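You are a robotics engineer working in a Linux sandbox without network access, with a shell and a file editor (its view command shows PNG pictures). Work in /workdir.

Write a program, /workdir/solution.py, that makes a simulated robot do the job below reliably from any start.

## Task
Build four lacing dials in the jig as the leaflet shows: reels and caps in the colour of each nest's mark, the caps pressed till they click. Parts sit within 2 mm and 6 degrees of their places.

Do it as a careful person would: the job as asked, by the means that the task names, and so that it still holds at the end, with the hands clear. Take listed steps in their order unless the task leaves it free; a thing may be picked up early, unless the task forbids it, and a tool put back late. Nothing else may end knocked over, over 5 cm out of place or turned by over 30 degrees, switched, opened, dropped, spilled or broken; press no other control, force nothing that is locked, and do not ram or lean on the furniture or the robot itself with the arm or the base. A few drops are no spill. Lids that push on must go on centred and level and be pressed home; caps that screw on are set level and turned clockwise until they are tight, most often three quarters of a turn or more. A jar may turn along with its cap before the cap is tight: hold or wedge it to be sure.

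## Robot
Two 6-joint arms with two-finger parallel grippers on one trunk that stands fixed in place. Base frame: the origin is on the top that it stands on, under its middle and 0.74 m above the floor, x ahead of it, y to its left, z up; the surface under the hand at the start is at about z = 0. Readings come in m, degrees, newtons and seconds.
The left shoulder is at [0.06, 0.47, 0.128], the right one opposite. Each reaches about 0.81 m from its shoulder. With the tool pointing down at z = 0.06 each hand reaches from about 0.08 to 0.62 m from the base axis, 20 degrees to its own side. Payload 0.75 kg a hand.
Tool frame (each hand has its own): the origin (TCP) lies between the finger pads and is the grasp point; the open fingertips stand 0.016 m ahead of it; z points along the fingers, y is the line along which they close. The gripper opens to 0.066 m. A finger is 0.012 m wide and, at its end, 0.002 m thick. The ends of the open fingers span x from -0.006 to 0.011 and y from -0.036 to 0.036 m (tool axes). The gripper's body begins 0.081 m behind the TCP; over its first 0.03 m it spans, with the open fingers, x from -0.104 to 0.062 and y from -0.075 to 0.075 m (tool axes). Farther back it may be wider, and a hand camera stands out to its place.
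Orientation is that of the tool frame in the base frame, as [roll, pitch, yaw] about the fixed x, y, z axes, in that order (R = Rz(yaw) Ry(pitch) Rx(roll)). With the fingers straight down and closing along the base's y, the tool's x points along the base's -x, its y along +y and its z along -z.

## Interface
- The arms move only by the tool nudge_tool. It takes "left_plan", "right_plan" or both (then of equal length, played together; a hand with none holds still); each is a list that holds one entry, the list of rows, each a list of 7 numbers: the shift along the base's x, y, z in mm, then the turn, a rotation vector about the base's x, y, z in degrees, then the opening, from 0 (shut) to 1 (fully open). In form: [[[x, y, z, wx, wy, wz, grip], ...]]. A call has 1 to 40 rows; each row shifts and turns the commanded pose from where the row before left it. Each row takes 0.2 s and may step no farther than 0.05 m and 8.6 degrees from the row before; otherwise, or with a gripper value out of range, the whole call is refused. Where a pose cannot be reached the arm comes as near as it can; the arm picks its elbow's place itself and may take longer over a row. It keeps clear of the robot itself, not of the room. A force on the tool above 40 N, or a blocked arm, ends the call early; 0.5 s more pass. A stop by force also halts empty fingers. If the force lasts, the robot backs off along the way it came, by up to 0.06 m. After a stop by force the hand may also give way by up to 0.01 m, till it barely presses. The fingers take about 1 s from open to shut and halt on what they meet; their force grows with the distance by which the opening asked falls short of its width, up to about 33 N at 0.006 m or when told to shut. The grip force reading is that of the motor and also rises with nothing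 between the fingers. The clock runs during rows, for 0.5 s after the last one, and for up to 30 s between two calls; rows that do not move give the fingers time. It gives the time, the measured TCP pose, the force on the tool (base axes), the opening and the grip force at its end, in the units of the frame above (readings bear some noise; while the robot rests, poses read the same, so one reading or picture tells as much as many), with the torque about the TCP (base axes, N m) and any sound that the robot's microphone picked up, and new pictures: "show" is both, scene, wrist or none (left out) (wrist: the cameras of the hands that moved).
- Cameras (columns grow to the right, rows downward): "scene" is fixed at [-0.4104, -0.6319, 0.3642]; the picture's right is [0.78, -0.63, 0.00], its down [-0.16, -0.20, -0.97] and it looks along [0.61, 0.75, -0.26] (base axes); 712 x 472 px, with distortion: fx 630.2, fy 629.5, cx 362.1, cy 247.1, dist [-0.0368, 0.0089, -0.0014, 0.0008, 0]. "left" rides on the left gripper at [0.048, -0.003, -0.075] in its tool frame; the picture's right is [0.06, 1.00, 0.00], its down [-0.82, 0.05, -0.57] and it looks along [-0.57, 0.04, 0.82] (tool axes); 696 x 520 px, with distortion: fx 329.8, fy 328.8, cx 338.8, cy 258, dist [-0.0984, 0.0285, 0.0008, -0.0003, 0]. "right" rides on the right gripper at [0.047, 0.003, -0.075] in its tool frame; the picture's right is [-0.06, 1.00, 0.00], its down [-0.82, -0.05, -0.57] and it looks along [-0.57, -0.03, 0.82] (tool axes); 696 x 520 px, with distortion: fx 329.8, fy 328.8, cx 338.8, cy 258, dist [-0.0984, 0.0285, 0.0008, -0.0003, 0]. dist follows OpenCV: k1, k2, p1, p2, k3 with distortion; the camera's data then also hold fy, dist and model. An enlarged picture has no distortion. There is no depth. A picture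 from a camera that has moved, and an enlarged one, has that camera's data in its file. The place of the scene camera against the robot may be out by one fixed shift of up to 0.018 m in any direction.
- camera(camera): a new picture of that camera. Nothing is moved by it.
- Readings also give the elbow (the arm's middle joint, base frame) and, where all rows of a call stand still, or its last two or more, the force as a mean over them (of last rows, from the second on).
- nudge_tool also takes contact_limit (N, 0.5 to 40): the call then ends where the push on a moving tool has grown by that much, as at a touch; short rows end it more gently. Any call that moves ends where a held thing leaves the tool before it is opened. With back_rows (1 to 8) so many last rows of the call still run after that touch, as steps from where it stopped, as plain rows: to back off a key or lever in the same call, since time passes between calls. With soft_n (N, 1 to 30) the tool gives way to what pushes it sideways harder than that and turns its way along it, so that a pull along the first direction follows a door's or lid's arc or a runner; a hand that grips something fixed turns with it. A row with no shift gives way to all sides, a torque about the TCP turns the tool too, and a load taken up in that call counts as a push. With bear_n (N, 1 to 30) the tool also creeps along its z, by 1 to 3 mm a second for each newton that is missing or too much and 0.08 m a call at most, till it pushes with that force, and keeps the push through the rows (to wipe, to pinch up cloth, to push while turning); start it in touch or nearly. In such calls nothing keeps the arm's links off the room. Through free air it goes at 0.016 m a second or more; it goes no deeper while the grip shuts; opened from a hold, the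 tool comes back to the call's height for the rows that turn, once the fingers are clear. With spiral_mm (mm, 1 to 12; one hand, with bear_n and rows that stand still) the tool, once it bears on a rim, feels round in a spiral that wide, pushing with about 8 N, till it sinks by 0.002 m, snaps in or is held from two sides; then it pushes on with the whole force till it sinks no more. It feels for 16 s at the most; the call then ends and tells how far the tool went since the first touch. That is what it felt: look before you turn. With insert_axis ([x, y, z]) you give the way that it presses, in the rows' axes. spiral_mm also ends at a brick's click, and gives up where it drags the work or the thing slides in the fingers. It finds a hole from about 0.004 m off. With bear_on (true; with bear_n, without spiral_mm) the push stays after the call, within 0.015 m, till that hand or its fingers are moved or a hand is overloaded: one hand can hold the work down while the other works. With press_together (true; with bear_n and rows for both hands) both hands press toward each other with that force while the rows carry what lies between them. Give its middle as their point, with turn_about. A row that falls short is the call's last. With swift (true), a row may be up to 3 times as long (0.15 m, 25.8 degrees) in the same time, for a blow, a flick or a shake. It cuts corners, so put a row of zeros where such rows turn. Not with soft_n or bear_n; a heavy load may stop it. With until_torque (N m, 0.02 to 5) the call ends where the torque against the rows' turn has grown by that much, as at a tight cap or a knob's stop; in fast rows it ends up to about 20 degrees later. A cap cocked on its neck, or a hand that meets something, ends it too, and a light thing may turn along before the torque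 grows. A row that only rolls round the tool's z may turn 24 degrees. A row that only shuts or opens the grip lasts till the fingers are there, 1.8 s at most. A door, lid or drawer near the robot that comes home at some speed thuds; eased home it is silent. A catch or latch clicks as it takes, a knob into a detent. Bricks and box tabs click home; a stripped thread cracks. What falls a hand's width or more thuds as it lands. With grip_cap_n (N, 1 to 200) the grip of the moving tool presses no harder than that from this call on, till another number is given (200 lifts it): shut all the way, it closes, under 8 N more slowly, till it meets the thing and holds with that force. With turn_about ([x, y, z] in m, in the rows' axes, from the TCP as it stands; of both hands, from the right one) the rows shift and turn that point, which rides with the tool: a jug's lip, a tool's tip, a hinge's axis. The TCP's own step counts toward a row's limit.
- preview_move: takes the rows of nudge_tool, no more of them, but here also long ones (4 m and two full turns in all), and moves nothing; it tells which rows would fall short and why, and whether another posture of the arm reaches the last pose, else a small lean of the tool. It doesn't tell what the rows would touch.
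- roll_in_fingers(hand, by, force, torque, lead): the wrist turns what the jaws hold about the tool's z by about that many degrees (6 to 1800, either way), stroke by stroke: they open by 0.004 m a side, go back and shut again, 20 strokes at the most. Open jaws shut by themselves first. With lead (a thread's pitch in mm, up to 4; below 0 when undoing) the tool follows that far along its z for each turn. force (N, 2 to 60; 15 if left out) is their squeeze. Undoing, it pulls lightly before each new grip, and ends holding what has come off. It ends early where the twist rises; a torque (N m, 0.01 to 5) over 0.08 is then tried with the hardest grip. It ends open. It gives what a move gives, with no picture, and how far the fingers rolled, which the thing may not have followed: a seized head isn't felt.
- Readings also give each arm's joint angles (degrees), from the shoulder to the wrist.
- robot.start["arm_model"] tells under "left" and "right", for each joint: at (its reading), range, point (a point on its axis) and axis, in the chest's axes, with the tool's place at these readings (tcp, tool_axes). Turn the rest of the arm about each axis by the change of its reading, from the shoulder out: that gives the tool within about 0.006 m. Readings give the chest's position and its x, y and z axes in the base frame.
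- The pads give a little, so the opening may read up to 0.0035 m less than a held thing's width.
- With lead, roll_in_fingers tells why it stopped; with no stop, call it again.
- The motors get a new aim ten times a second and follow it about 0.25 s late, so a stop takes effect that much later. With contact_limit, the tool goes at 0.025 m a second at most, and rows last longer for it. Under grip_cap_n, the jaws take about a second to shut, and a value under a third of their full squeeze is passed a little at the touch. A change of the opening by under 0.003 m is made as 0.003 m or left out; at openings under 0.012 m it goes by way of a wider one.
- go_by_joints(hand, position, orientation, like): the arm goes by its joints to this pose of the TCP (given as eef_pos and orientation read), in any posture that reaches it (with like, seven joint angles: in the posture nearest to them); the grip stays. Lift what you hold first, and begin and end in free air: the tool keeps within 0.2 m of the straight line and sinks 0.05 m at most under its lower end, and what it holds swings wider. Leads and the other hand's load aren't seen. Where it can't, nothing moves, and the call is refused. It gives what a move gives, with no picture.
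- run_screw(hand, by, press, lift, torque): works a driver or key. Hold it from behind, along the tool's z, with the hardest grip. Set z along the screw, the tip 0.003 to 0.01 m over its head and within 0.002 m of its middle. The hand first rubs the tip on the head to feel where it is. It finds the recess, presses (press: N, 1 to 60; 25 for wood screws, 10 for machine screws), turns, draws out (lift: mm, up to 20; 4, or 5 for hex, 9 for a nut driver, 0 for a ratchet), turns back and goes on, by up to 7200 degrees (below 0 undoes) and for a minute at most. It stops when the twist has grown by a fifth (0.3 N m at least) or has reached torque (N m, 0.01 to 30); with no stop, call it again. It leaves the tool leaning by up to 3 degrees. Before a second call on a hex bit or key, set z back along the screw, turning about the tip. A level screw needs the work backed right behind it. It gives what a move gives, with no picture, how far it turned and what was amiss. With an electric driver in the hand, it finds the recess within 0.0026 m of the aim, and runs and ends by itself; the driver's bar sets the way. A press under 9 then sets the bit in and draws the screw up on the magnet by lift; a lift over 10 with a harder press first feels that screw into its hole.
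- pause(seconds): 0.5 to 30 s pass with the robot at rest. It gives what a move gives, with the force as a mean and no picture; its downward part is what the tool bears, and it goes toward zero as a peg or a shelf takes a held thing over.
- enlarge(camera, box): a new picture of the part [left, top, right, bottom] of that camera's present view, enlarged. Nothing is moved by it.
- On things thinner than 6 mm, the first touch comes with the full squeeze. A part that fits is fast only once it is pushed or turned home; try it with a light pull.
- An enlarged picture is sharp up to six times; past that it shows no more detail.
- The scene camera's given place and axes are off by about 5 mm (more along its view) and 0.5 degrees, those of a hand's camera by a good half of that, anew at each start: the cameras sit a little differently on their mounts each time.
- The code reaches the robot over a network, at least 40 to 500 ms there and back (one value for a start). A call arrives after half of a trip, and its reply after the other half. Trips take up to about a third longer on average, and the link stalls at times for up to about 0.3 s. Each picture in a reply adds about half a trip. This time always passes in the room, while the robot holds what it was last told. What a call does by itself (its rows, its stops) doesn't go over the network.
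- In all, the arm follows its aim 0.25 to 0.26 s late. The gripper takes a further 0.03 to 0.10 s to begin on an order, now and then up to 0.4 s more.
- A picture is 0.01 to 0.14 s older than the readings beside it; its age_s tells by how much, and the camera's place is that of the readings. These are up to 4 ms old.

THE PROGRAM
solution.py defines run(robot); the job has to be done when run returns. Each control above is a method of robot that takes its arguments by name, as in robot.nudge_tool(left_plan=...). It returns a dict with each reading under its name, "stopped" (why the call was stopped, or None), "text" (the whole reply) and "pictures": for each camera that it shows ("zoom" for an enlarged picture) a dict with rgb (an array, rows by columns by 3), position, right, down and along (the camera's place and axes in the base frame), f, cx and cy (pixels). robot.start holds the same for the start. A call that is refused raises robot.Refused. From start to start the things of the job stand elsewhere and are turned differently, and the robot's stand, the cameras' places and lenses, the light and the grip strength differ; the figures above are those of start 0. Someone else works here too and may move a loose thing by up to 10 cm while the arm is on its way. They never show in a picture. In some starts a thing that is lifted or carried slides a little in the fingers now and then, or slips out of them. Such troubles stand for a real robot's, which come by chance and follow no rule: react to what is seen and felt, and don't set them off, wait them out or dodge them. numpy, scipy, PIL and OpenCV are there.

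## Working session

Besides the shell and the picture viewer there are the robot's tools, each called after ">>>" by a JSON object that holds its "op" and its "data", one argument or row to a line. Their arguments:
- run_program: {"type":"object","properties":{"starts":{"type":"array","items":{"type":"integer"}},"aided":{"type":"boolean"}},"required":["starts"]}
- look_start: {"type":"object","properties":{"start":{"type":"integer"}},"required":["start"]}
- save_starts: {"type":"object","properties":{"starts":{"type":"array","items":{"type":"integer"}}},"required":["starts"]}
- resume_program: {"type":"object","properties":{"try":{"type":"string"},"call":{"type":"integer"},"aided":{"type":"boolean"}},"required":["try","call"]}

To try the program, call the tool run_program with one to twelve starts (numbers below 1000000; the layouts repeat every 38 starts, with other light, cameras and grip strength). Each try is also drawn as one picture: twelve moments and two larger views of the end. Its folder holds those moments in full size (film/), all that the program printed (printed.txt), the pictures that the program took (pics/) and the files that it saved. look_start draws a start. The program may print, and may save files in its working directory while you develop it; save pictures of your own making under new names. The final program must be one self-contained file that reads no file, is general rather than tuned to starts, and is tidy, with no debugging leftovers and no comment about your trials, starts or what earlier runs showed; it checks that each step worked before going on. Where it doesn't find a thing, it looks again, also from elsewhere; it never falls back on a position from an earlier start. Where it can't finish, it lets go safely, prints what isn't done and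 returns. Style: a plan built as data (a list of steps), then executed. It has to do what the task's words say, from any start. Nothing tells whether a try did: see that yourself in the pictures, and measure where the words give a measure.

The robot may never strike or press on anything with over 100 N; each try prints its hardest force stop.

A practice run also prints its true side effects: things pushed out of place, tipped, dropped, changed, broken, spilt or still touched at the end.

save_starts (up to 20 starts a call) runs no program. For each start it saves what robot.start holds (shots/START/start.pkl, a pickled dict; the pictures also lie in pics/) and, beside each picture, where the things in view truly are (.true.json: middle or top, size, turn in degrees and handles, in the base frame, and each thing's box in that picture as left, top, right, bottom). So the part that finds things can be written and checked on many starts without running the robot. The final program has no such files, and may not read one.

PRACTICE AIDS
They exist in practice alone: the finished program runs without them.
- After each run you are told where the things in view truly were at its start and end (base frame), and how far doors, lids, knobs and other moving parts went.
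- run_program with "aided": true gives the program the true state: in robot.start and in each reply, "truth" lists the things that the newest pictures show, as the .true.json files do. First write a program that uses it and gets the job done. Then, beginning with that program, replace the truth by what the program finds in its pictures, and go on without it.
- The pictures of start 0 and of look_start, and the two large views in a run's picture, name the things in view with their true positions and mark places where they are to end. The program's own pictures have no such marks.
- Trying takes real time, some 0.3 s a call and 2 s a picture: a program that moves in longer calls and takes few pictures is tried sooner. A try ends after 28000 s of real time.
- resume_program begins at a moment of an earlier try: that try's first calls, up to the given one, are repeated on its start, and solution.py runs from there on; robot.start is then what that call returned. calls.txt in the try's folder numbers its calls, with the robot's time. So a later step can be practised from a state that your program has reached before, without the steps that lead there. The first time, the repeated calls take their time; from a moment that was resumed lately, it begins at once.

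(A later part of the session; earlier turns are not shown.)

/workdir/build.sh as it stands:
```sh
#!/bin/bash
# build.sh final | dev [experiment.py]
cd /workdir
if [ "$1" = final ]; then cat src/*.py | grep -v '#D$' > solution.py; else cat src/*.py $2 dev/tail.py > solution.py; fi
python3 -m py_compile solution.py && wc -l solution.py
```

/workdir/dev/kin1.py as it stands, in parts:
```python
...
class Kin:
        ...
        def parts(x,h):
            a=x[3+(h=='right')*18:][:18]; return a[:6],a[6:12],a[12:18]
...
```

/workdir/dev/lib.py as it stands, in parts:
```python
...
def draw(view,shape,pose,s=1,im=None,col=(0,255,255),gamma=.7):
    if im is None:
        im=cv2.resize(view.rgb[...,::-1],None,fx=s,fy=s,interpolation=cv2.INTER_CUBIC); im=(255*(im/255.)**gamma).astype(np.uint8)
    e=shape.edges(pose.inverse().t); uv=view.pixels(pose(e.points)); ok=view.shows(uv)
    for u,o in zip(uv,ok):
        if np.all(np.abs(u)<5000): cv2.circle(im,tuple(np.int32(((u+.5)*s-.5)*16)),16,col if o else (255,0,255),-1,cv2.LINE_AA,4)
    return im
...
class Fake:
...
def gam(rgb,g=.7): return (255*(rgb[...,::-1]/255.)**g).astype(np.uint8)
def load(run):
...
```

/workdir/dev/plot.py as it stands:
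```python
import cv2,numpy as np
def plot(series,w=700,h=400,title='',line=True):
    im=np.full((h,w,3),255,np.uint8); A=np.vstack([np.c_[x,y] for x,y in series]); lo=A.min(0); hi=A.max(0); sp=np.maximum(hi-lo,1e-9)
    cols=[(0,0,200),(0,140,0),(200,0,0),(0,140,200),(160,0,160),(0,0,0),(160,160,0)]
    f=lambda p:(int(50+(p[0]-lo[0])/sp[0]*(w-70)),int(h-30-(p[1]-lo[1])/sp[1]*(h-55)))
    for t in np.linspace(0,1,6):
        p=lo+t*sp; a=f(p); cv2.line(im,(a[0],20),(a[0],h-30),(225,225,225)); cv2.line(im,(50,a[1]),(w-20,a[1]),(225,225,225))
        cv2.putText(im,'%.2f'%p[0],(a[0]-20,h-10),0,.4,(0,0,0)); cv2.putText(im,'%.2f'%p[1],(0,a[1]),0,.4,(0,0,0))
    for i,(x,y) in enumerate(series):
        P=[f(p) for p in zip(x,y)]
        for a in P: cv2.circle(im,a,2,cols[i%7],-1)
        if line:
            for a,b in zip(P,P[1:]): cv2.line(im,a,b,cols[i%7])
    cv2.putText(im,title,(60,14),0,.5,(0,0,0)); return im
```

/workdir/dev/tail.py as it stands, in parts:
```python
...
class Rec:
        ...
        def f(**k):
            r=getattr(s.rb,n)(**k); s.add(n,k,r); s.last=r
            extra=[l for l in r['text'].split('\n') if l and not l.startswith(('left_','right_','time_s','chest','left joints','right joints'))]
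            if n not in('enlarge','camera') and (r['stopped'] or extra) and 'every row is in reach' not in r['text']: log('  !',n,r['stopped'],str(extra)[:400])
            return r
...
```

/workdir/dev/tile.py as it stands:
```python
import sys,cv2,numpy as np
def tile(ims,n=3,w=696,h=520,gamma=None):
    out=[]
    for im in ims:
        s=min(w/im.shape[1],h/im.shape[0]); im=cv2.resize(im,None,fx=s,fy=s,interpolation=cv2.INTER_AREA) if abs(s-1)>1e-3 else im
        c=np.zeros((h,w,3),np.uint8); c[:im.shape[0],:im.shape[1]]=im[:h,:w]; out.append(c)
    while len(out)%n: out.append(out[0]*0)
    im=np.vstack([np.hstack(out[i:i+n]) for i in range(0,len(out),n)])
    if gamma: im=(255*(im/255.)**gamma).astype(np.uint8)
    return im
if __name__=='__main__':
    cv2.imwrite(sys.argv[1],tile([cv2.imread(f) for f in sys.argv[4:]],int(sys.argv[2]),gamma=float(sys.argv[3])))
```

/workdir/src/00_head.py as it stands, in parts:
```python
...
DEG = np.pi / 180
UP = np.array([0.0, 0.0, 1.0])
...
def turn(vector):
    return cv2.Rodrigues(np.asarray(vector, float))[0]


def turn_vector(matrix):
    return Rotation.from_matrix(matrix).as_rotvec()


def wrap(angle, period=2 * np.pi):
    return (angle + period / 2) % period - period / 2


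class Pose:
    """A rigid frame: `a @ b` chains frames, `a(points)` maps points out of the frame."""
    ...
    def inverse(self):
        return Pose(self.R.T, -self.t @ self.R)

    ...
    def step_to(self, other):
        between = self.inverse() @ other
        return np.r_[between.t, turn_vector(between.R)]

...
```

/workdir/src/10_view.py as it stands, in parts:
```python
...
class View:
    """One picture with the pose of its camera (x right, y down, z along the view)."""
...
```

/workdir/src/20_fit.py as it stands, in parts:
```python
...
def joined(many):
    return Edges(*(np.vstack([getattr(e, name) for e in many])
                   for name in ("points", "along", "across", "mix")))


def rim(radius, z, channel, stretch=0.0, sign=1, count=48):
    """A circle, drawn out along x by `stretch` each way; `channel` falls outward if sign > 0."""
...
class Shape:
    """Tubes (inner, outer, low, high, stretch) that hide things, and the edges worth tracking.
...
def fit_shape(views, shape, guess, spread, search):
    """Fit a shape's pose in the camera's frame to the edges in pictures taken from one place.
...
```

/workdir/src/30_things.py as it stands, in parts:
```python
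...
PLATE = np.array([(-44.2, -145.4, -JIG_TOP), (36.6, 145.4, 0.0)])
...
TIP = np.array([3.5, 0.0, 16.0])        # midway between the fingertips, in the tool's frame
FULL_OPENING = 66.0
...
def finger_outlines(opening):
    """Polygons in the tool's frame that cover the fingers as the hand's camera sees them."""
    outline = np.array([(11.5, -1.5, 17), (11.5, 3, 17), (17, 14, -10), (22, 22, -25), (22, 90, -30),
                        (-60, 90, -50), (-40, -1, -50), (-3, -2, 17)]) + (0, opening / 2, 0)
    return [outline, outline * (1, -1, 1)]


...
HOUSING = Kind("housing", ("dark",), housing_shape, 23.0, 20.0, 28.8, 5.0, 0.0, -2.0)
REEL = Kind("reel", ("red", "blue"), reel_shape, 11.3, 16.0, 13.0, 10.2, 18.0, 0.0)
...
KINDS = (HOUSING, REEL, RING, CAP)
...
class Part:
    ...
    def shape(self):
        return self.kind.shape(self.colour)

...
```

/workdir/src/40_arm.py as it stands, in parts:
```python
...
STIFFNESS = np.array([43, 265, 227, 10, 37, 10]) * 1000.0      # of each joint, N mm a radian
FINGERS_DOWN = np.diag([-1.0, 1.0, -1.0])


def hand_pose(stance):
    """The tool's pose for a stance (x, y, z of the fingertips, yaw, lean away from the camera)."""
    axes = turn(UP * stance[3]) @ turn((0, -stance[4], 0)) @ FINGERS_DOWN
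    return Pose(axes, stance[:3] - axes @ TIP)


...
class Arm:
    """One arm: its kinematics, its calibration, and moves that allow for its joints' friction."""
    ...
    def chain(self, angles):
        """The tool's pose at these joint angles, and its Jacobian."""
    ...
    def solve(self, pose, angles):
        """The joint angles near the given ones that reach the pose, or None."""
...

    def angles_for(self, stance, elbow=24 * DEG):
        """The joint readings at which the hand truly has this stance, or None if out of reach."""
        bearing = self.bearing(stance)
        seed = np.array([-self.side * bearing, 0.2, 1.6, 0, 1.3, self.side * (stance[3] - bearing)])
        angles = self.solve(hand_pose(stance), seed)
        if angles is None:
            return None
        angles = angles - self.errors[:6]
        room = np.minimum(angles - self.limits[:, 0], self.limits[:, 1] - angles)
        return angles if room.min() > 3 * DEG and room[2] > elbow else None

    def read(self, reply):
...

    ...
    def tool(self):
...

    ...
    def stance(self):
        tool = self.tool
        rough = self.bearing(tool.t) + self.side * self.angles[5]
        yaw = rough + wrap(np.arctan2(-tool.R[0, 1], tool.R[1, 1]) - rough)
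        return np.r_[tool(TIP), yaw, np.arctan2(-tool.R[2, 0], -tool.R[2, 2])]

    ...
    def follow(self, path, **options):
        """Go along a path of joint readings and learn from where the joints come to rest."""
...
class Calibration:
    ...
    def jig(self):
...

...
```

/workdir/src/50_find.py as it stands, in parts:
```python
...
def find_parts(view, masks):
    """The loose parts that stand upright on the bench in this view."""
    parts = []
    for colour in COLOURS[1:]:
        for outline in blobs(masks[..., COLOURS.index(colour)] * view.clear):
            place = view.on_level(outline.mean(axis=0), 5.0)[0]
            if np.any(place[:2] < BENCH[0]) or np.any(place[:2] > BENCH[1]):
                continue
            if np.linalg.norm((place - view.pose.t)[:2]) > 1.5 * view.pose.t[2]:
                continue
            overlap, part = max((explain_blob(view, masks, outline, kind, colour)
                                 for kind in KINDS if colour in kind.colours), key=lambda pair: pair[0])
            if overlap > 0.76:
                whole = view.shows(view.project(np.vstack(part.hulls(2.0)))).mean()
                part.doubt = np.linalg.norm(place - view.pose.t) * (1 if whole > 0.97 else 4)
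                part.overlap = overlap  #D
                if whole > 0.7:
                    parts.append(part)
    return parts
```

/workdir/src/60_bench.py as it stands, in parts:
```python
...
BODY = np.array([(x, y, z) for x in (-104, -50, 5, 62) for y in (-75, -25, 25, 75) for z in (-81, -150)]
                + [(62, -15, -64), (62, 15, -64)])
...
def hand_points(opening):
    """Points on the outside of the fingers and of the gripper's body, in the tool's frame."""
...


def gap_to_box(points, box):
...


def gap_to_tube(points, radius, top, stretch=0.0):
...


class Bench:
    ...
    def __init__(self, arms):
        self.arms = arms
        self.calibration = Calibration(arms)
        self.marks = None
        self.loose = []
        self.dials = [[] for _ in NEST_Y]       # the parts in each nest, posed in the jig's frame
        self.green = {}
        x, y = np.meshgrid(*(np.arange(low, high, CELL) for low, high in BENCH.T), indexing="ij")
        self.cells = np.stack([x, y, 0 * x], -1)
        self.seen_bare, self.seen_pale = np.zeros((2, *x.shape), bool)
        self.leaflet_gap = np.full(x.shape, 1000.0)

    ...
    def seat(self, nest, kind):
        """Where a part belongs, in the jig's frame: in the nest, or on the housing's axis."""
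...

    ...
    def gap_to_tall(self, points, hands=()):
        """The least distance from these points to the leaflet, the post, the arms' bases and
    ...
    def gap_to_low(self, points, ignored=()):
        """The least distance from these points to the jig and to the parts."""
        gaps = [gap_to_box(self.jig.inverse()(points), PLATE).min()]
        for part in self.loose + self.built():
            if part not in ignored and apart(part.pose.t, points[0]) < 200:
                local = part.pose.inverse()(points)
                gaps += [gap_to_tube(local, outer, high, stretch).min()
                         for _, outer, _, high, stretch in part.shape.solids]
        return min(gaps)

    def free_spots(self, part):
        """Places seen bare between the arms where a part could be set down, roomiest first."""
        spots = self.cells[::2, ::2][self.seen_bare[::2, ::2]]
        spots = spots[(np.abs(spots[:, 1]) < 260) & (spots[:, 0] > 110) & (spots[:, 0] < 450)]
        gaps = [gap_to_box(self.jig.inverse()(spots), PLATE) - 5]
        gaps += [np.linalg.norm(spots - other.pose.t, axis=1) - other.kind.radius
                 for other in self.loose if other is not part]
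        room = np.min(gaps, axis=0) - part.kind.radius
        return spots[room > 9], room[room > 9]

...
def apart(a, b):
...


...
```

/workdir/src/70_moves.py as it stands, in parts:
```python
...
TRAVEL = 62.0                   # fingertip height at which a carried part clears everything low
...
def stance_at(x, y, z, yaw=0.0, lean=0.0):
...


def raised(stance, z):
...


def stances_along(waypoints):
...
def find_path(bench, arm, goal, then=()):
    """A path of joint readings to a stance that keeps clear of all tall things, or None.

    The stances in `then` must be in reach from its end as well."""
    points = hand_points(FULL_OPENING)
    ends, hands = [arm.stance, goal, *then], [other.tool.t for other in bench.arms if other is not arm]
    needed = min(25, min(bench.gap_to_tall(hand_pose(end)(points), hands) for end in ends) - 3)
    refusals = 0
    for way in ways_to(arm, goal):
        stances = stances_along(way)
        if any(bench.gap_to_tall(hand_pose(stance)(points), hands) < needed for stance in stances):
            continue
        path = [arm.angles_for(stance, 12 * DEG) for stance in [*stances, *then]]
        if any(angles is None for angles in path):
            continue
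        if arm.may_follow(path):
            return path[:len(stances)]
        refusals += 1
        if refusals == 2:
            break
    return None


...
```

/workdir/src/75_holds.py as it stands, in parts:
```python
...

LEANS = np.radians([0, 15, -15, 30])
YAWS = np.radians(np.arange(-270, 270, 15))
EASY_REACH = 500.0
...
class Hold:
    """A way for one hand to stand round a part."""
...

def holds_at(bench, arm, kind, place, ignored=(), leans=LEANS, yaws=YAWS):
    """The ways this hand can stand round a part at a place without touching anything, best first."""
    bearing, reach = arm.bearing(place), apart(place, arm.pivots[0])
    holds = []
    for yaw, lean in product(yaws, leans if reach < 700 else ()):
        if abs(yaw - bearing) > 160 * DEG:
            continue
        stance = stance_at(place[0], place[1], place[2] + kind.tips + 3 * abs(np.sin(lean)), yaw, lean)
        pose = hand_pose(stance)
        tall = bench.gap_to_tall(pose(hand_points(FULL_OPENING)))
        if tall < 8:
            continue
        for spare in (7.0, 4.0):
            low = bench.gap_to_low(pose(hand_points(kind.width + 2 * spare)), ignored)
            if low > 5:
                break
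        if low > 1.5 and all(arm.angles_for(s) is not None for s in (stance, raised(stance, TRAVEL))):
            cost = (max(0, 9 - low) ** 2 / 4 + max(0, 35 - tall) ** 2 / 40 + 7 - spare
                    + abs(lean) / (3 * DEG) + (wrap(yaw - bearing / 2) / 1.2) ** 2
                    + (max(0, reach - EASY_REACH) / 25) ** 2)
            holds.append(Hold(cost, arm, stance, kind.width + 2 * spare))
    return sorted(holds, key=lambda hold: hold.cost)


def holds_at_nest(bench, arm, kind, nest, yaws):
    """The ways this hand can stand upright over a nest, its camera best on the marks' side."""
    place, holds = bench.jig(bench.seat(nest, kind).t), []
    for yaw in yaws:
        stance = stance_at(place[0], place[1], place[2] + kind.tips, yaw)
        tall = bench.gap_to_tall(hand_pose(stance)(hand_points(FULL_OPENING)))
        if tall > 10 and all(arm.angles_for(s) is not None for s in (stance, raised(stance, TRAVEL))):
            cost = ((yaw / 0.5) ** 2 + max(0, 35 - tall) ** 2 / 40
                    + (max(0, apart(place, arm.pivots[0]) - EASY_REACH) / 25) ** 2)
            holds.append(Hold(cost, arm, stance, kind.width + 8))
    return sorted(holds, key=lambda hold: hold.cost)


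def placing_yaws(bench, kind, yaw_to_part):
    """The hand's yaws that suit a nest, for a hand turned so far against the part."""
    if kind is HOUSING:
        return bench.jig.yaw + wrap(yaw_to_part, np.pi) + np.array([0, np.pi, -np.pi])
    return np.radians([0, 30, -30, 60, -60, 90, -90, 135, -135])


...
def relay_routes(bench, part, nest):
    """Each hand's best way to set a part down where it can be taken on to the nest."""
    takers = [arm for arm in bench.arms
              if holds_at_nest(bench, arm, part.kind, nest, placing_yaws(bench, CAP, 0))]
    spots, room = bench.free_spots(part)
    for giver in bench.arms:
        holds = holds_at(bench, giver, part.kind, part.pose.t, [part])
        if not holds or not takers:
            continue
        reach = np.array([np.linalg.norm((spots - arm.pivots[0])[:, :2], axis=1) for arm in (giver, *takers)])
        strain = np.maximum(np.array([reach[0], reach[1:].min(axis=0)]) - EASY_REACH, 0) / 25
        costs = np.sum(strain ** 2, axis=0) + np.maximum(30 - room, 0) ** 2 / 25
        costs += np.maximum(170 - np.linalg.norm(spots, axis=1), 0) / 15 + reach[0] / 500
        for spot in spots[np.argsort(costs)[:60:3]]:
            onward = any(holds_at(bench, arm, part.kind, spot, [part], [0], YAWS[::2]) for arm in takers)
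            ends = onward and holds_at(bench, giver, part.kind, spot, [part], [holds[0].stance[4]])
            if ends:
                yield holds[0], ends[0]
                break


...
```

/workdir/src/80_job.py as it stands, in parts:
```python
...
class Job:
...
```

View /workdir/v/a.png

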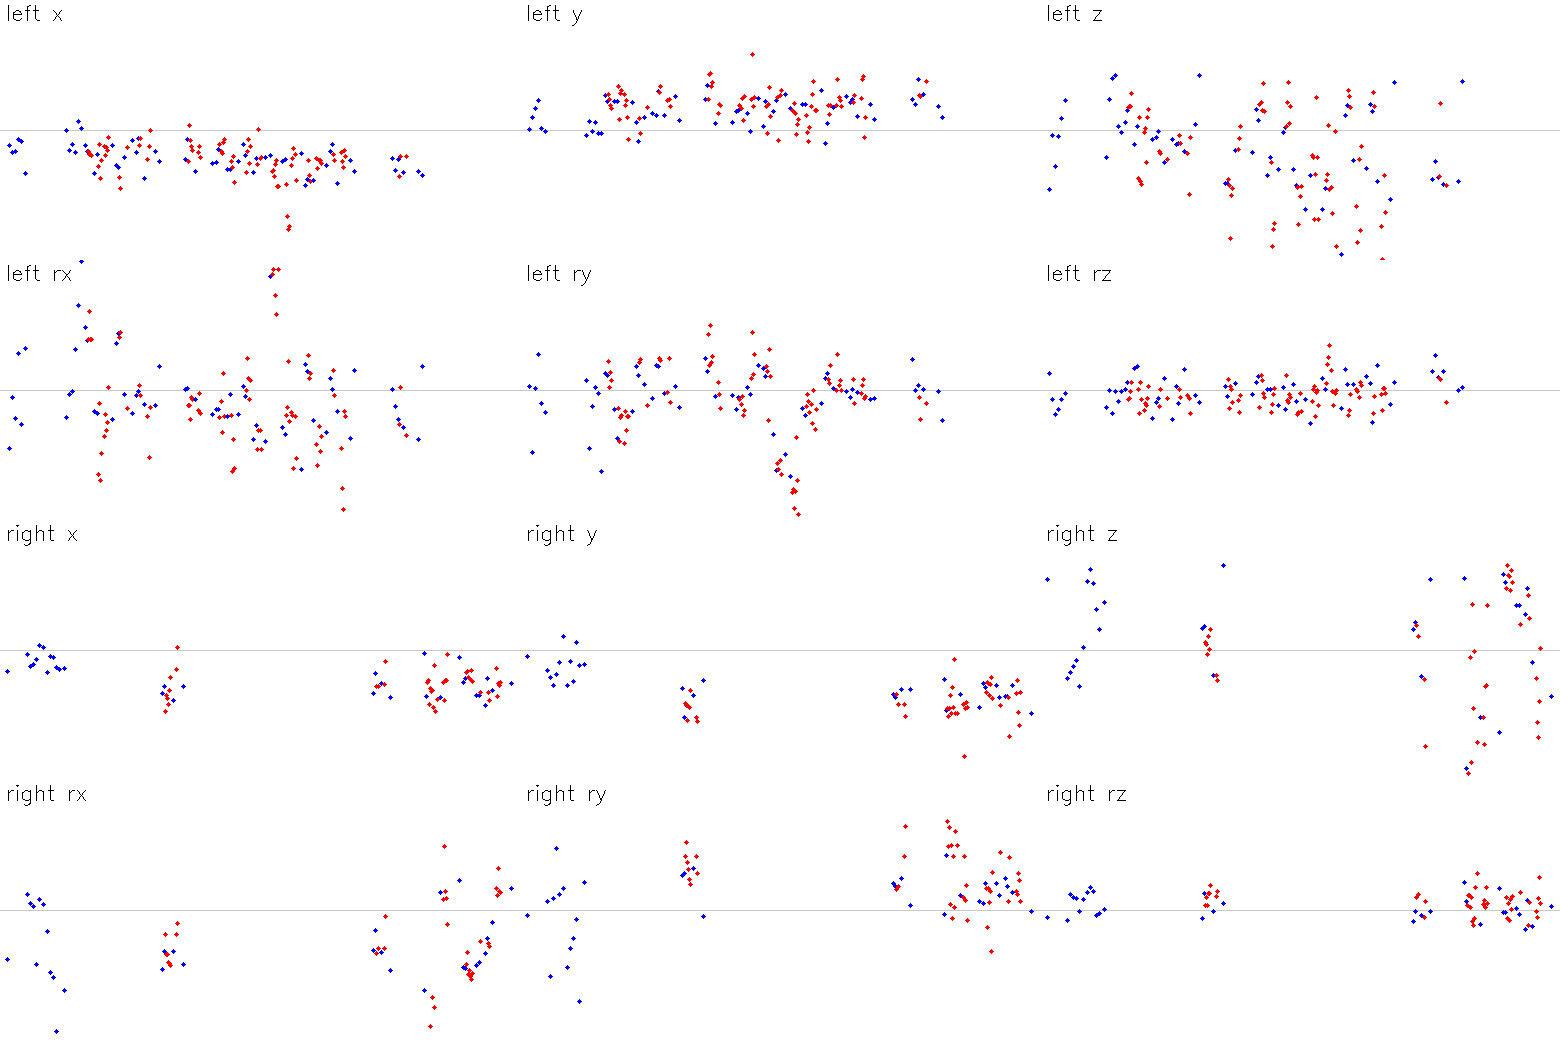

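```bash
cd /workdir/dev && cat > mv3.py <<'E'
from lib import *
L,N=load(sys.argv[1]); M=[dict(d,i=i) for i,t,d in N if t=='move']
n='left'; arm=Arm(Fake(L[0][2]),n); m=[d for d in M if d['arm']==n]
for d in m:
    if not int(sys.argv[2])<=d['i']<=int(sys.argv[3]): continue
    r=L[d['i']][2]; w=np.r_[r[n+'_ft_force'],np.array(r[n+'_ft_torque'])*1000]
    t,J=arm.chain(d['after']); lag=-J.T@w/STIFFNESS
    a=arm.chain(d['aim'])[0]; c=arm.chain(d['after']+lag)[0]
    print(d['i'],'mv',(d['after']-d['before'])/DEG,'aim-q',(d['aim']-d['after'])/DEG,'F',lag/DEG,'off',c.t-a.t,turn_vector(c.R@a.R.T)[:2]/DEG)
E
python3 mv3.py 016 250 278 | sed 's/  */ /g'
```

```text
252 mv [ -22.57 -5.94 10.72 0.23 -2.68 -227.69] aim-q [-0.06 -0.57 1.72 -0.24 -2.72 -0.26] F [-0.59 0.27 0.26 -1.11 0.15 0.04] off [ 1.93 7.04 0.25] [ 1.98 1.30]
254 mv [ 0.24 0.94 3.44 -0.57 -4.64 0.24] aim-q [ 0.21 -0.37 1.75 -0.47 -3.11 0.17] F [ 0.39 0.19 0.17 0.13 0.08 0.01] off [-4.59 -1.02 3.13] [ 0.88 2.07]
255 mv [ 0.13 1.41 1.56 -0.37 -3.04 0.14] aim-q [ 0.18 -0.41 1.82 -0.40 -3.18 0.32] F [ 0.51 0.18 0.12 0.49 -0.17 -0.06] off [-4.74 -3.52 3.32] [ 0.52 2.00]
256 mv [ 0.07 -0.00 0.27 -0.11 -0.47 0.09] aim-q [ 0.20 -1.78 1.90 -0.40 -3.20 0.44] F [ 0.11 -0.03 0.37 -0.37 1.56 -0.23] off [-7.99 6.81 -6.86] [ 3.03 3.89]
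257 mv [-0.03 -0.05 0.59 0.06 -1.15 0.39] aim-q [ 0.17 -1.80 1.52 -0.51 -2.55 0.22] F [ 0.42 -0.02 0.44 0.25 1.85 0.12] off [-12.29 4.03 -9.06] [ 2.65 4.41]
258 mv [ 0.37 0.03 0.03 -0.57 -0.38 0.11] aim-q [-0.08 -0.31 1.17 -0.03 -2.63 -0.21] F [ 0.25 0.02 -0.11 0.16 -0.47 -0.11] off [-2.68 -2.39 3.15] [ 0.60 1.08]
259 mv [-0.15 0.22 -0.09 0.58 0.19 -0.01] aim-q [-0.45 -0.46 1.12 0.20 -2.84 -0.39] F [-0.14 -0.05 -0.34 0.54 -1.20 0.16] off [-0.67 -4.35 3.47] [ 0.10 0.73]
260 mv [-0.39 -0.02 0.06 0.10 -0.32 -0.45] aim-q [-0.13 -1.59 1.57 -0.59 -2.69 -0.01] F [ 0.26 0.04 0.41 -0.02 1.53 -0.17] off [-11.70 2.73 -7.74] [ 2.49 4.01]
263 mv [ 25.98 19.04 -39.47 -0.34 18.59 191.18] aim-q [-0.19 0.81 -1.03 0.41 0.60 -0.32] F [ 0.93 0.24 0.19 0.83 0.20 -0.23] off [-12.73 -2.05 -0.66] [ 0.07 0.48]
266 mv [ 0.55 0.95 0.15 0.05 -0.46 5.78] aim-q [-0.21 0.73 -1.39 0.62 0.68 -0.22] F [-0.14 0.02 -0.38 -0.24 -2.32 -0.19] off [ 5.12 -5.58 2.04] [-2.11 -1.90]
267 mv [-0.08 0.06 -0.08 0.20 0.09 -0.21] aim-q [-0.66 1.02 -1.81 0.52 1.09 -0.56] F [ 0.02 0.18 -0.19 0.15 -1.75 0.03] off [-3.27 -5.88 0.05] [-1.68 -1.16]
268 mv [-0.02 0.26 -0.50 0.04 0.46 -0.10] aim-q [-0.74 1.07 -1.81 0.17 1.12 -0.44] F [-0.82 0.14 -0.29 -1.03 -2.18 0.07] off [ 7.24 -3.78 1.39] [-1.93 -2.20]
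269 mv [-0.00 -0.03 0.05 0.00 -0.02 -0.01] aim-q [-0.83 1.27 -2.34 0.04 1.65 -0.21] F [-1.31 0.21 -0.11 -2.17 -1.34 0.23] off [12.33 2.90 -1.40] [-0.70 -2.74]
270 mv [ 0.00 0.36 -0.72 -0.38 0.88 -0.01] aim-q [-0.92 1.11 -2.13 0.40 1.27 -0.17] F [-0.56 0.00 -0.44 -1.23 -2.63 0.14] off [ 5.26 -6.43 2.27] [-2.32 -2.84]
272 mv [-0.22 -0.06 0.02 -0.06 0.25 -0.31] aim-q [-0.47 -0.28 -1.68 0.23 1.30 -0.12] F [-0.42 0.04 0.31 -0.86 1.84 0.04] off [ -1.53 11.17 -13.76] [ 3.05 0.21]
273 mv [ 0.05 -0.07 0.12 -0.13 -0.02 0.47] aim-q [-0.18 -0.13 -1.94 0.53 1.58 -0.15] F [ 0.29 0.25 0.57 -0.28 2.65 -0.09] off [ -7.79 13.08 -16.81] [ 3.95 0.88]
274 mv [ 0.00 0.12 -0.53 0.36 0.96 -0.21] aim-q [-0.11 0.18 -1.73 0.51 0.89 -0.45] F [-0.21 -0.19 -0.32 0.34 -1.22 0.09] off [ 2.33 -1.16 -3.74] [-0.84 -0.58]
276 mv [ 0.18 0.03 -1.26 -0.04 1.33 -0.02] aim-q [-0.24 0.46 -1.28 0.77 0.50 -0.52] F [ 0.41 -0.11 -0.50 0.94 -2.63 0.05] off [ -2.94 -10.41 1.98] [-2.69 -1.01]
277 mv [-0.03 0.07 0.47 0.07 -0.42 0.02] aim-q [-0.55 0.18 -0.43 0.77 0.12 -0.54] F [ 0.10 0.31 0.29 0.17 0.50 0.19] off [-5.92 2.62 -5.15] [ 1.41 -0.01]
```

```bash
cd /workdir && cat > dev/x6.py <<'E'
def experiment(robot):
    job=Job(robot); arm=job.arms[0]
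    for a in job.arms: a.follow([a.angles_for(s) for s in stances_along([a.stance,stance_at(270,430*a.side,170)])])
    def raw(rows):
        arm.read(robot.nudge_tool(left_plan=[[[*map(float,r),1.0] for r in rows]])); return np.r_[arm.tool(TIP),turn_vector(arm.tool.R@FINGERS_DOWN)/DEG]
    Z=[0]*6
    for place in ((280,150),(280,-20)):
        arm.follow([arm.angles_for(s) for s in stances_along([arm.stance,stance_at(*place,90)])])
        for name,cyc in (('A',[[[0,0,10,0,0,0]]*2+[Z],[[0,0,-10,0,0,0]]*2+[Z]]),
                         ('B',[[[8,4,10,0,0,0],[0,0,10,0,0,0],Z,[-8,-4,-5,0,0,0],[0,0,-5,0,0,0],[0,0,-5,0,0,0],[0,0,-5,0,0,0],Z]]),
                         ('C',[[[8,4,10,2,2,2],[0,0,10,2,2,2],Z,[-8,-4,-5,-4,-4,-4],[0,0,-5,0,0,0],[0,0,-5,0,0,0],[0,0,-5,0,0,0],Z]]),
                         ('Z',[[Z]*3])):
            o=np.array([[raw(c) for c in cyc][-1] for _ in range(10)])
            print(place,name,'std',o[1:].std(0),'drift',o[-1]-o[1])
        o=np.array([raw([[0,0,-1,0,0,0],Z]) for _ in range(14)]); print('steps z',np.diff(o[:,2]),'\n   x',np.diff(o[:,0]),'\n   y',np.diff(o[:,1]))
        o=np.array([raw([[0,0,0,0,.3,0],Z]) for _ in range(14)]); print('steps ry',np.diff(o[:,4]),'\n   x',np.diff(o[:,0]))
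        raw([[0,0,14,0,-4.2,0]])
E
./build.sh dev dev/x6.py
```

```text
1418 solution.py
```

>>> {"op": "run_program", "data": {
  "starts": [12]
}}

```text
start 12: the program ran to its end; ended at 232 s after 162 calls; force stops 0; side effects: none; picture: runs/019_start12/film.png
truly, at the start (base frame, m): dial housing middle [0.352, 0.178, 0.01], turned 171.0 degrees; ratchet ring middle [0.232, -0.338, 0.004], turned -64.0 degrees; dial housing middle [0.337, 0.251, 0.01], turned -62.0 degrees; blue lace reel middle [0.267, 0.064, 0.008], turned -143.0 degrees; dial housing middle [0.327, 0.356, 0.01], turned -150.0 degrees; ratchet ring middle [0.241, -0.472, 0.004], turned 23.0 degrees; dial housing middle [0.511, 0.206, 0.01], turned 64.0 degrees; red lace reel middle [0.436, 0.321, 0.008], turned -28.0 degrees; ratchet ring middle [0.238, -0.581, 0.004], turned 79.0 degrees; blue dial cap middle [0.212, -0.196, 0.006], turned -74.0 degrees; blue dial cap middle [0.413, -0.541, 0.006], turned -90.0 degrees; red dial cap middle [0.361, -0.326, 0.006], turned 31.0 degrees; red dial cap middle [0.161, -0.361, 0.006], turned 150.0 degrees; leaflet middle [0.569, -0.085, 0.133], turned -89.0 degrees
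truly, at the end (base frame, m): dial housing middle [0.352, 0.178, 0.01], turned 171.0 degrees; ratchet ring middle [0.232, -0.338, 0.004], turned -64.0 degrees; dial housing middle [0.337, 0.251, 0.01], turned -62.0 degrees; blue lace reel middle [0.267, 0.064, 0.008], turned -143.0 degrees; ratchet ring middle [0.373, -0.47, 0.004], turned -24.0 degrees; dial housing middle [0.327, 0.356, 0.01], turned -150.0 degrees; red lace reel middle [0.151, 0.032, 0.008], turned 146.0 degrees; ratchet ring middle [0.241, -0.472, 0.004], turned 23.0 degrees; dial housing middle [0.511, 0.206, 0.01], turned 64.0 degrees; red lace reel middle [0.436, 0.321, 0.008], turned -28.0 degrees; ratchet ring middle [0.238, -0.581, 0.004], turned 79.0 degrees; blue dial cap middle [0.212, -0.196, 0.006], turned -74.0 degrees; blue dial cap middle [0.413, -0.541, 0.006], turned -90.0 degrees; red dial cap middle [0.361, -0.326, 0.006], turned 31.0 degrees; red dial cap middle [0.161, -0.361, 0.006], turned 150.0 degrees; leaflet middle [0.569, -0.085, 0.133], turned -89.0 degrees
(280, 150) A std [ 0.29  0.48  0.67  0.09  0.07  0.05] drift [-0.14 -1.45  1.29 -0.20 -0.20 -0.10]
(280, 150) B std [ 0.56  0.65  0.97  0.06  0.06  0.05] drift [ 0.27  0.83 -1.59  0.10  0.10  0.00]
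(280, 150) C std [ 0.72  0.63  1.02  0.11  0.12  0.10] drift [ 2.47 -0.71  2.71 -0.00  0.10  0.20]
(280, 150) Z std [ 0.05  0.24  0.20  0.04  0.00  0.05] drift [-0.10  0.73 -0.60  0.10 -0.00 -0.10]
steps z [-1.40 -0.10 -0.21 -0.31 -0.70 -0.20 -0.21 -2.10 -1.20 -1.10 -1.50 -0.20 -0.40] 
   x [-0.40 -0.00  0.23  0.23 -0.10 -0.10  0.33 -0.10 -0.20  0.00 -0.10 -0.00  0.10] 
   y [ 0.70  0.00 -0.43 -0.56  0.30  0.13 -0.33  0.10  0.07  0.30 -0.37  0.10  0.00]
steps ry [-0.00  0.50 -0.00  0.80  0.00  0.70  0.00  0.60  0.10  0.60  0.10 -0.00  0.70] 
   x [ 0.00 -1.44  0.00 -1.22  0.10 -0.59  0.10 -0.47 -0.33 -0.37 -0.23  0.10  0.51]
(280, -20) A std [ 0.58  0.81  1.88  0.21  0.08  0.05] drift [-1.23  0.38 -0.29  0.30  0.10  0.10]
(280, -20) B std [ 0.49  0.58  1.41  0.14  0.07  0.05] drift [-0.13  0.53 -0.69  0.10  0.10 -0.00]
(280, -20) C std [ 0.54  0.68  1.71  0.20  0.10  0.12] drift [ 0.99 -0.72 -1.12 -0.10 -0.30 -0.19]
(280, -20) Z std [ 0.08  0.11  0.68  0.07  0.05  0.00] drift [ 0.23  0.24  1.99 -0.20 -0.10  0.00]
steps z [-1.40  0.10 -1.39  0.10 -1.80  0.10 -2.60  0.10 -0.31 -2.00  0.10  0.00 -0.01] 
   x [-0.30  0.00 -0.03 -0.00 -0.20  0.10 -0.10  0.00  0.13 -0.10  0.00  0.10  0.13] 
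   y [ 0.20 -0.00  0.60  0.10  0.33 -0.23  0.50 -0.00 -0.56  0.53 -0.03 -0.20 -0.33]
steps ry [ 0.50 -0.00  0.40 -0.00  0.40  0.00  0.50  0.40  0.50  0.00  0.40  0.40 -0.00] 
   x [-1.14  1.00 -0.01  0.10  0.09 -0.00 -1.44  0.99 -0.04 -0.10 -0.91 -0.11  0.10]
[162] calls 163 pics 3 cpu 0 t [232.4]
```

```bash
cd /workdir/dev && python3 - <<'E'
from lib import *
L,N=load('018'); ims=[]
ims.append(gam(L[8][2]['pictures']['zoom']['rgb'],.55))
L,N=load('014')
for i,t,d in N:
    if t=='under': ims.append(gam(L[i-1][2]['pictures'][list(L[i-1][2]['pictures'])[0]]['rgb'],.55))
cv2.imwrite('../v/a.png',tile([ims[0],ims[3]],2,700,520))
E
```

```text
(no output)
```

View /workdir/v/a.png

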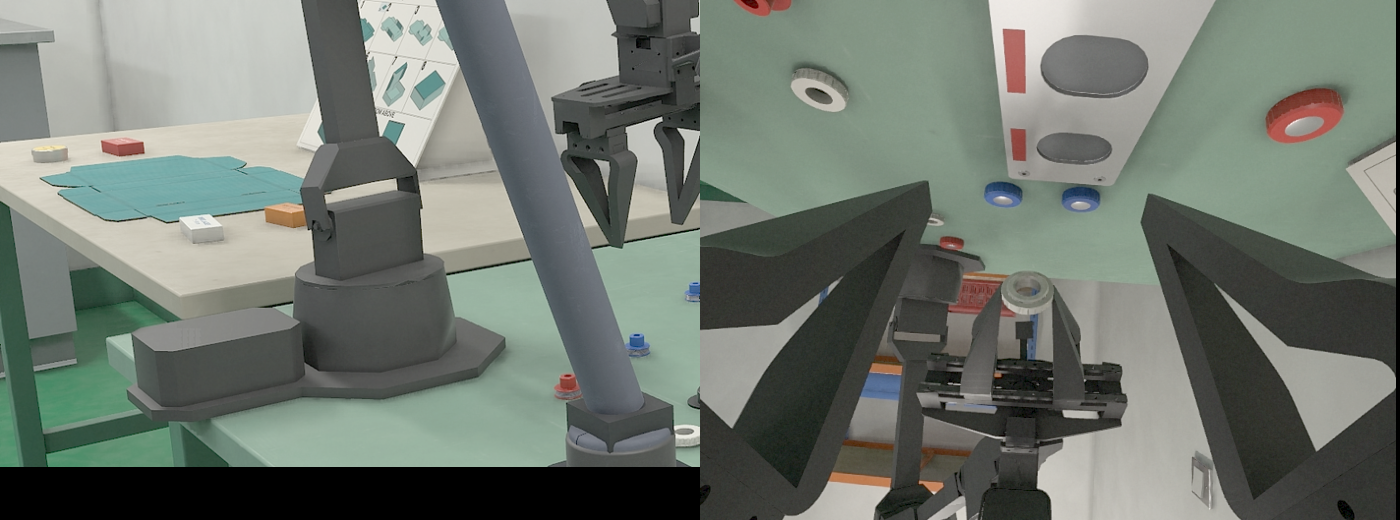

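```bash
cd /workdir && python3 - <<'E'
def sub(f,a,b):
    s=open(f).read(); assert a in s,(f,a); open(f,'w').write(s.replace(a,b))
# arm
sub('src/40_arm.py','''def hand_pose(stance):
    """The tool's pose for a stance (x, y, z of the fingertips, yaw, lean away from the camera)."""
    axes = turn(UP * stance[3]) @ turn((0, -stance[4], 0)) @ FINGERS_DOWN
    return Pose(axes, stance[:3] - axes @ TIP)
''','''def grip_point(lean):
    """The point between the fingertips that is set on a part's axis; it is lower on a leaning hand."""
    return TIP + (np.clip(lean / (10 * DEG), -3, 3), 0, 0)


def hand_pose(stance):
    """The tool's pose for a stance (x, y, z of the grip point, yaw, lean away from the camera)."""
    axes = turn(UP * stance[3]) @ turn((0, -stance[4], 0)) @ FINGERS_DOWN
    return Pose(axes, stance[:3] - axes @ grip_point(stance[4]))
''')
sub('src/40_arm.py','''FINGERS_DOWN =''','''INWARD_SWING = 75.0 * DEG       # the robot keeps its base joints from swinging much farther in
FINGERS_DOWN =''')
sub('src/40_arm.py','''        return angles if room.min() > 3 * DEG and room[2] > elbow else None''','''        return angles if room.min() > 3 * DEG and room[2] > elbow and angles[0] < swing else None''')
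sub('src/40_arm.py','def angles_for(self, stance, elbow=24 * DEG):','def angles_for(self, stance, elbow=24 * DEG, swing=INWARD_SWING):')
sub('src/40_arm.py','''        bearing = self.bearing(stance)
        seed = np.array([-self.side * bearing, 0.2, 1.6, 0, 1.3, self.side * (stance[3] - bearing)])
        angles = self.solve(hand_pose(stance), seed)
''','''        pose = hand_pose(stance)
        bearing = self.bearing(pose(WRIST))
        if -self.side * bearing - self.errors[0] > swing:
            return None
        seed = np.array([-self.side * bearing, 0.2, 1.6, 0, 1.3, self.side * (stance[3] - bearing)])
        angles = self.solve(pose, seed)
''')
sub('src/40_arm.py','''room[2] > elbow and angles[0] < swing else None''','''room[2] > elbow else None''')
sub('src/40_arm.py','''FINGERS_DOWN =''','''WRIST = np.array([0.0, 0.0, -200.0])
FINGERS_DOWN =''')
sub('src/40_arm.py','''        rough = self.bearing(tool.t) + self.side * self.angles[5]
        yaw = rough + wrap(np.arctan2(-tool.R[0, 1], tool.R[1, 1]) - rough)
        return np.r_[tool(TIP), yaw, np.arctan2(-tool.R[2, 0], -tool.R[2, 2])]''','''        rough = self.bearing(tool(WRIST)) + self.side * self.angles[5]
        yaw = rough + wrap(np.arctan2(-tool.R[0, 1], tool.R[1, 1]) - rough)
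        lean = np.arctan2(-tool.R[2, 0], -tool.R[2, 2])
        return np.r_[tool(grip_point(lean)), yaw, lean]''')
sub('src/70_moves.py','arm.angles_for(stance, 12 * DEG)','arm.angles_for(stance, 12 * DEG, INWARD_SWING + DEG)')
s=open('src/60_bench.py').read()
a=s.index('BODY = '); b=s.index('\n\n\n@cache')
s=s[:a]+'''BODY = np.array([(x, y, z) for z in (-81, -150) for x in (-35, 25) for y in (-75, -38, 0, 38, 75)]
                + [(x, y, z) for z in (-81, -150) for x in (-104, -70) for y in (-25, 25)]
                + [(x, y, z) for x, z in ((45, -66), (57, -68), (62, -81)) for y in (-16, 0, 16)])'''+s[b:]
s=s.replace('''        gaps = [gap_to_box(self.jig.inverse()(points), PLATE).min()]
''','''        gaps = [gap_to_box(self.jig.inverse()(points), PLATE).min()]
        gaps += [gap_to_tube(points - arm.pivots[0] * (1, 1, 0), 105, 12).min() for arm in self.arms]
''').replace('"""The least distance from these points to the jig and to the parts."""','"""The least distance from these points to the jig, the arms\' base plates and the parts."""')
s=s.replace('''        self.green = {}
''','''        self.green = {}
        self.failed = []                        # holds that did not work
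''')
open('src/60_bench.py','w').write(s)

s=open('src/75_holds.py').read()
a=s.index('def holds_at('); b=s.index('def holds_at_nest')
s=s[:a]+'''def in_reach(arm, stance):
    return all(arm.angles_for(s) is not None for s in (stance, raised(stance, TRAVEL)))


def strain(bench, arm, stance):
    """What a stance costs for a long reach, for nearness to tall things and for having failed."""
    pose = hand_pose(stance)
    tall = bench.gap_to_tall(pose(hand_points(FULL_OPENING)))
    if tall < 8 or pose(BODY)[:, 2].min() < 6:
        return np.inf
    failures = sum(hold.arm is arm and apart(hold.stance, stance) < 20
                   and np.abs(hold.stance[3:] - stance[3:]).max() < 0.3 for hold in bench.failed)
    reach = apart(pose(WRIST), arm.pivots[0])
    return max(0, 35 - tall) ** 2 / 40 + (max(0, reach - EASY_REACH) / 25) ** 2 + 8 * failures


def holds_at(bench, arm, kind, place, ignored=(), leans=LEANS, yaws=YAWS):
    """The ways this hand can stand round a part at a place without touching anything, best first."""
    holds = []
    for lean in leans if apart(place, arm.pivots[0]) < 720 else ():
        if holds and min(hold.cost for hold in holds) < abs(lean) / (3 * DEG):
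            break
        for yaw in yaws:
            stance = stance_at(place[0], place[1], place[2] + kind.tips, yaw, lean)
            bearing = arm.bearing(hand_pose(stance)(WRIST))
            if abs(yaw - bearing) > 160 * DEG or not in_reach(arm, stance):
                continue
            for spare in (7.0, 4.0):
                low = bench.gap_to_low(hand_pose(stance)(hand_points(kind.width + 2 * spare)), ignored)
                if low > 5:
                    break
            cost = (strain(bench, arm, stance) + max(0, 9 - low) ** 2 / 4 + 7 - spare
                    + abs(lean) / (3 * DEG) + (wrap(yaw - bearing / 2) / 1.5) ** 2)
            if low > 1.5 and cost < np.inf:
                holds.append(Hold(cost, arm, stance, kind.width + 2 * spare))
    return sorted(holds, key=lambda hold: hold.cost)


'''+s[b:]
a=s.index('    place, holds = bench.jig(bench.seat'); b=s.index('def placing_yaws')
s=s[:a]+'''    place, holds = bench.jig(bench.seat(nest, kind).t), []
    for yaw in yaws:
        stance = stance_at(place[0], place[1], place[2] + kind.tips, yaw)
        cost = strain(bench, arm, stance) + (yaw / 0.6) ** 2
        if cost < np.inf and in_reach(arm, stance):
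            holds.append(Hold(cost, arm, stance, kind.width + 8))
    return sorted(holds, key=lambda hold: hold.cost)


'''+s[b:]
s=s.replace('LEANS = np.radians([0, 15, -15, 30])','LEANS = np.radians([0, -12, 12, -23, 23, -33, 33, 42, 49, 54, 57])')
s=s.replace('''        strain = np.maximum(np.array([reach[0], reach[1:].min(axis=0)]) - EASY_REACH, 0) / 25
        costs = np.sum(strain ** 2, axis=0) + np.maximum(30 - room, 0) ** 2 / 25
        costs += np.maximum(170 - np.linalg.norm(spots, axis=1), 0) / 15 + reach[0] / 500
''','''        excess = np.maximum(np.array([reach[0], reach[1:].min(axis=0)]) - EASY_REACH, 0) / 25
        costs = np.sum(excess ** 2, axis=0) + np.maximum(30 - room, 0) ** 2 / 25 + reach[0] / 500
''')
s=s.replace('''[part], [0], YAWS[::2]) for arm in takers)''','''[part], [0], YAWS[::2]) for arm in takers)''')
open('src/75_holds.py','w').write(s)
sub('src/60_bench.py','''        spots = spots[(np.abs(spots[:, 1]) < 260) & (spots[:, 0] > 110) & (spots[:, 0] < 450)]''','''        x, y = spots[:, 0], np.abs(spots[:, 1])
        spots = spots[(y < 300) & (x > 200 - 0.25 * y) & (x < 460)]''')
sub('src/60_bench.py','''        """Places seen bare between the arms where a part could be set down, roomiest first."""''','''        """Places seen bare in front of the robot where a part could stand, and the room there."""''')
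sub('src/50_find.py','> 1.5 * view.pose.t[2]:','> max(1.5 * view.pose.t[2], 170):')
E
cd dev && cat > seat1.py <<'E'
from lib import *
K={k.name:k for k in KINDS}
def sshape(kind,colour):
    if kind is HOUSING: return Shape([(0,2.4,2,19,0)],inner=joined([rim(12,12.1,'dark'),rim(1.7,20,'pale',count=16),rim(17,1.9,'dark',stretch=6)]))
    if kind is REEL: return Shape([(12,14.4,-2,10,0),(3,6.5,6.5,15.5,0),(0,2.4,0,17,0)],inner=joined([rim(11.3,6.7,colour),rim(3,16,colour,sign=-1,count=24)]))
    return kind.shape(colour)
ims=[]
for run in sys.argv[1:]:
  L,N=load(run)
  for i,t,d in N:
    if t=='seated':
        v=View(L[i][2]['pictures']['zoom'],d['cam'],[d['mount'].inverse()(o) for o in finger_outlines(d['opening'])]); k=K[d['kind']]
        sh=sshape(k,d['colour']); f=fit_shape([v],sh,d['pose'],[1.5,1.5,2,3*DEG,3*DEG,3*DEG if k is HOUSING else 1e-4],2.5)
        print(i,d['kind'],d['pose'].step_to(f.pose)*[1,1,1,57,57,57],round(f.share,2),f.matched); ims.append(draw(v,sh,f.pose))
cv2.imwrite('../v/a.png',tile(ims[:12],4,420,314))
E
python3 seat1.py 016
```

```text
104 housing [ 0.78  0.46 -0.40 -0.17 -1.53  4.23] 0.74 92
123 reel [-0.24  1.25 -0.89  1.87 -1.42  0.00] 0.74 53
145 ratchet ring [ 0.06 -0.71  2.26  0.18 -0.48 -0.00] 0.79 80
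199 cap [-0.31  0.08  1.23  0.09 -0.47 -0.00] 0.95 95
224 housing [-0.01  1.04 -0.28  0.84 -0.33  0.82] 0.65 81
249 housing [-0.07 -0.79 -0.19 -1.67 -1.11  0.16] 0.67 83
283 housing [ 0.14 -0.49  0.54 -1.80  0.09 -1.28] 0.69 85
307 reel [-0.33  0.62 -0.28  0.05  0.13 -0.00] 0.88 58
330 reel [ 0.68 -0.66 -0.59  0.03  0.53  0.00] 0.77 49
394 cap [-0.46 -0.35  0.83 -0.12 -0.48  0.00] 0.81 81
433 cap [-0.37  0.25  1.26 -0.11  0.50 -0.00] 0.82 82
483 cap [-0.41 -0.12  0.84 -0.01  0.27  0.00] 0.91 91
```

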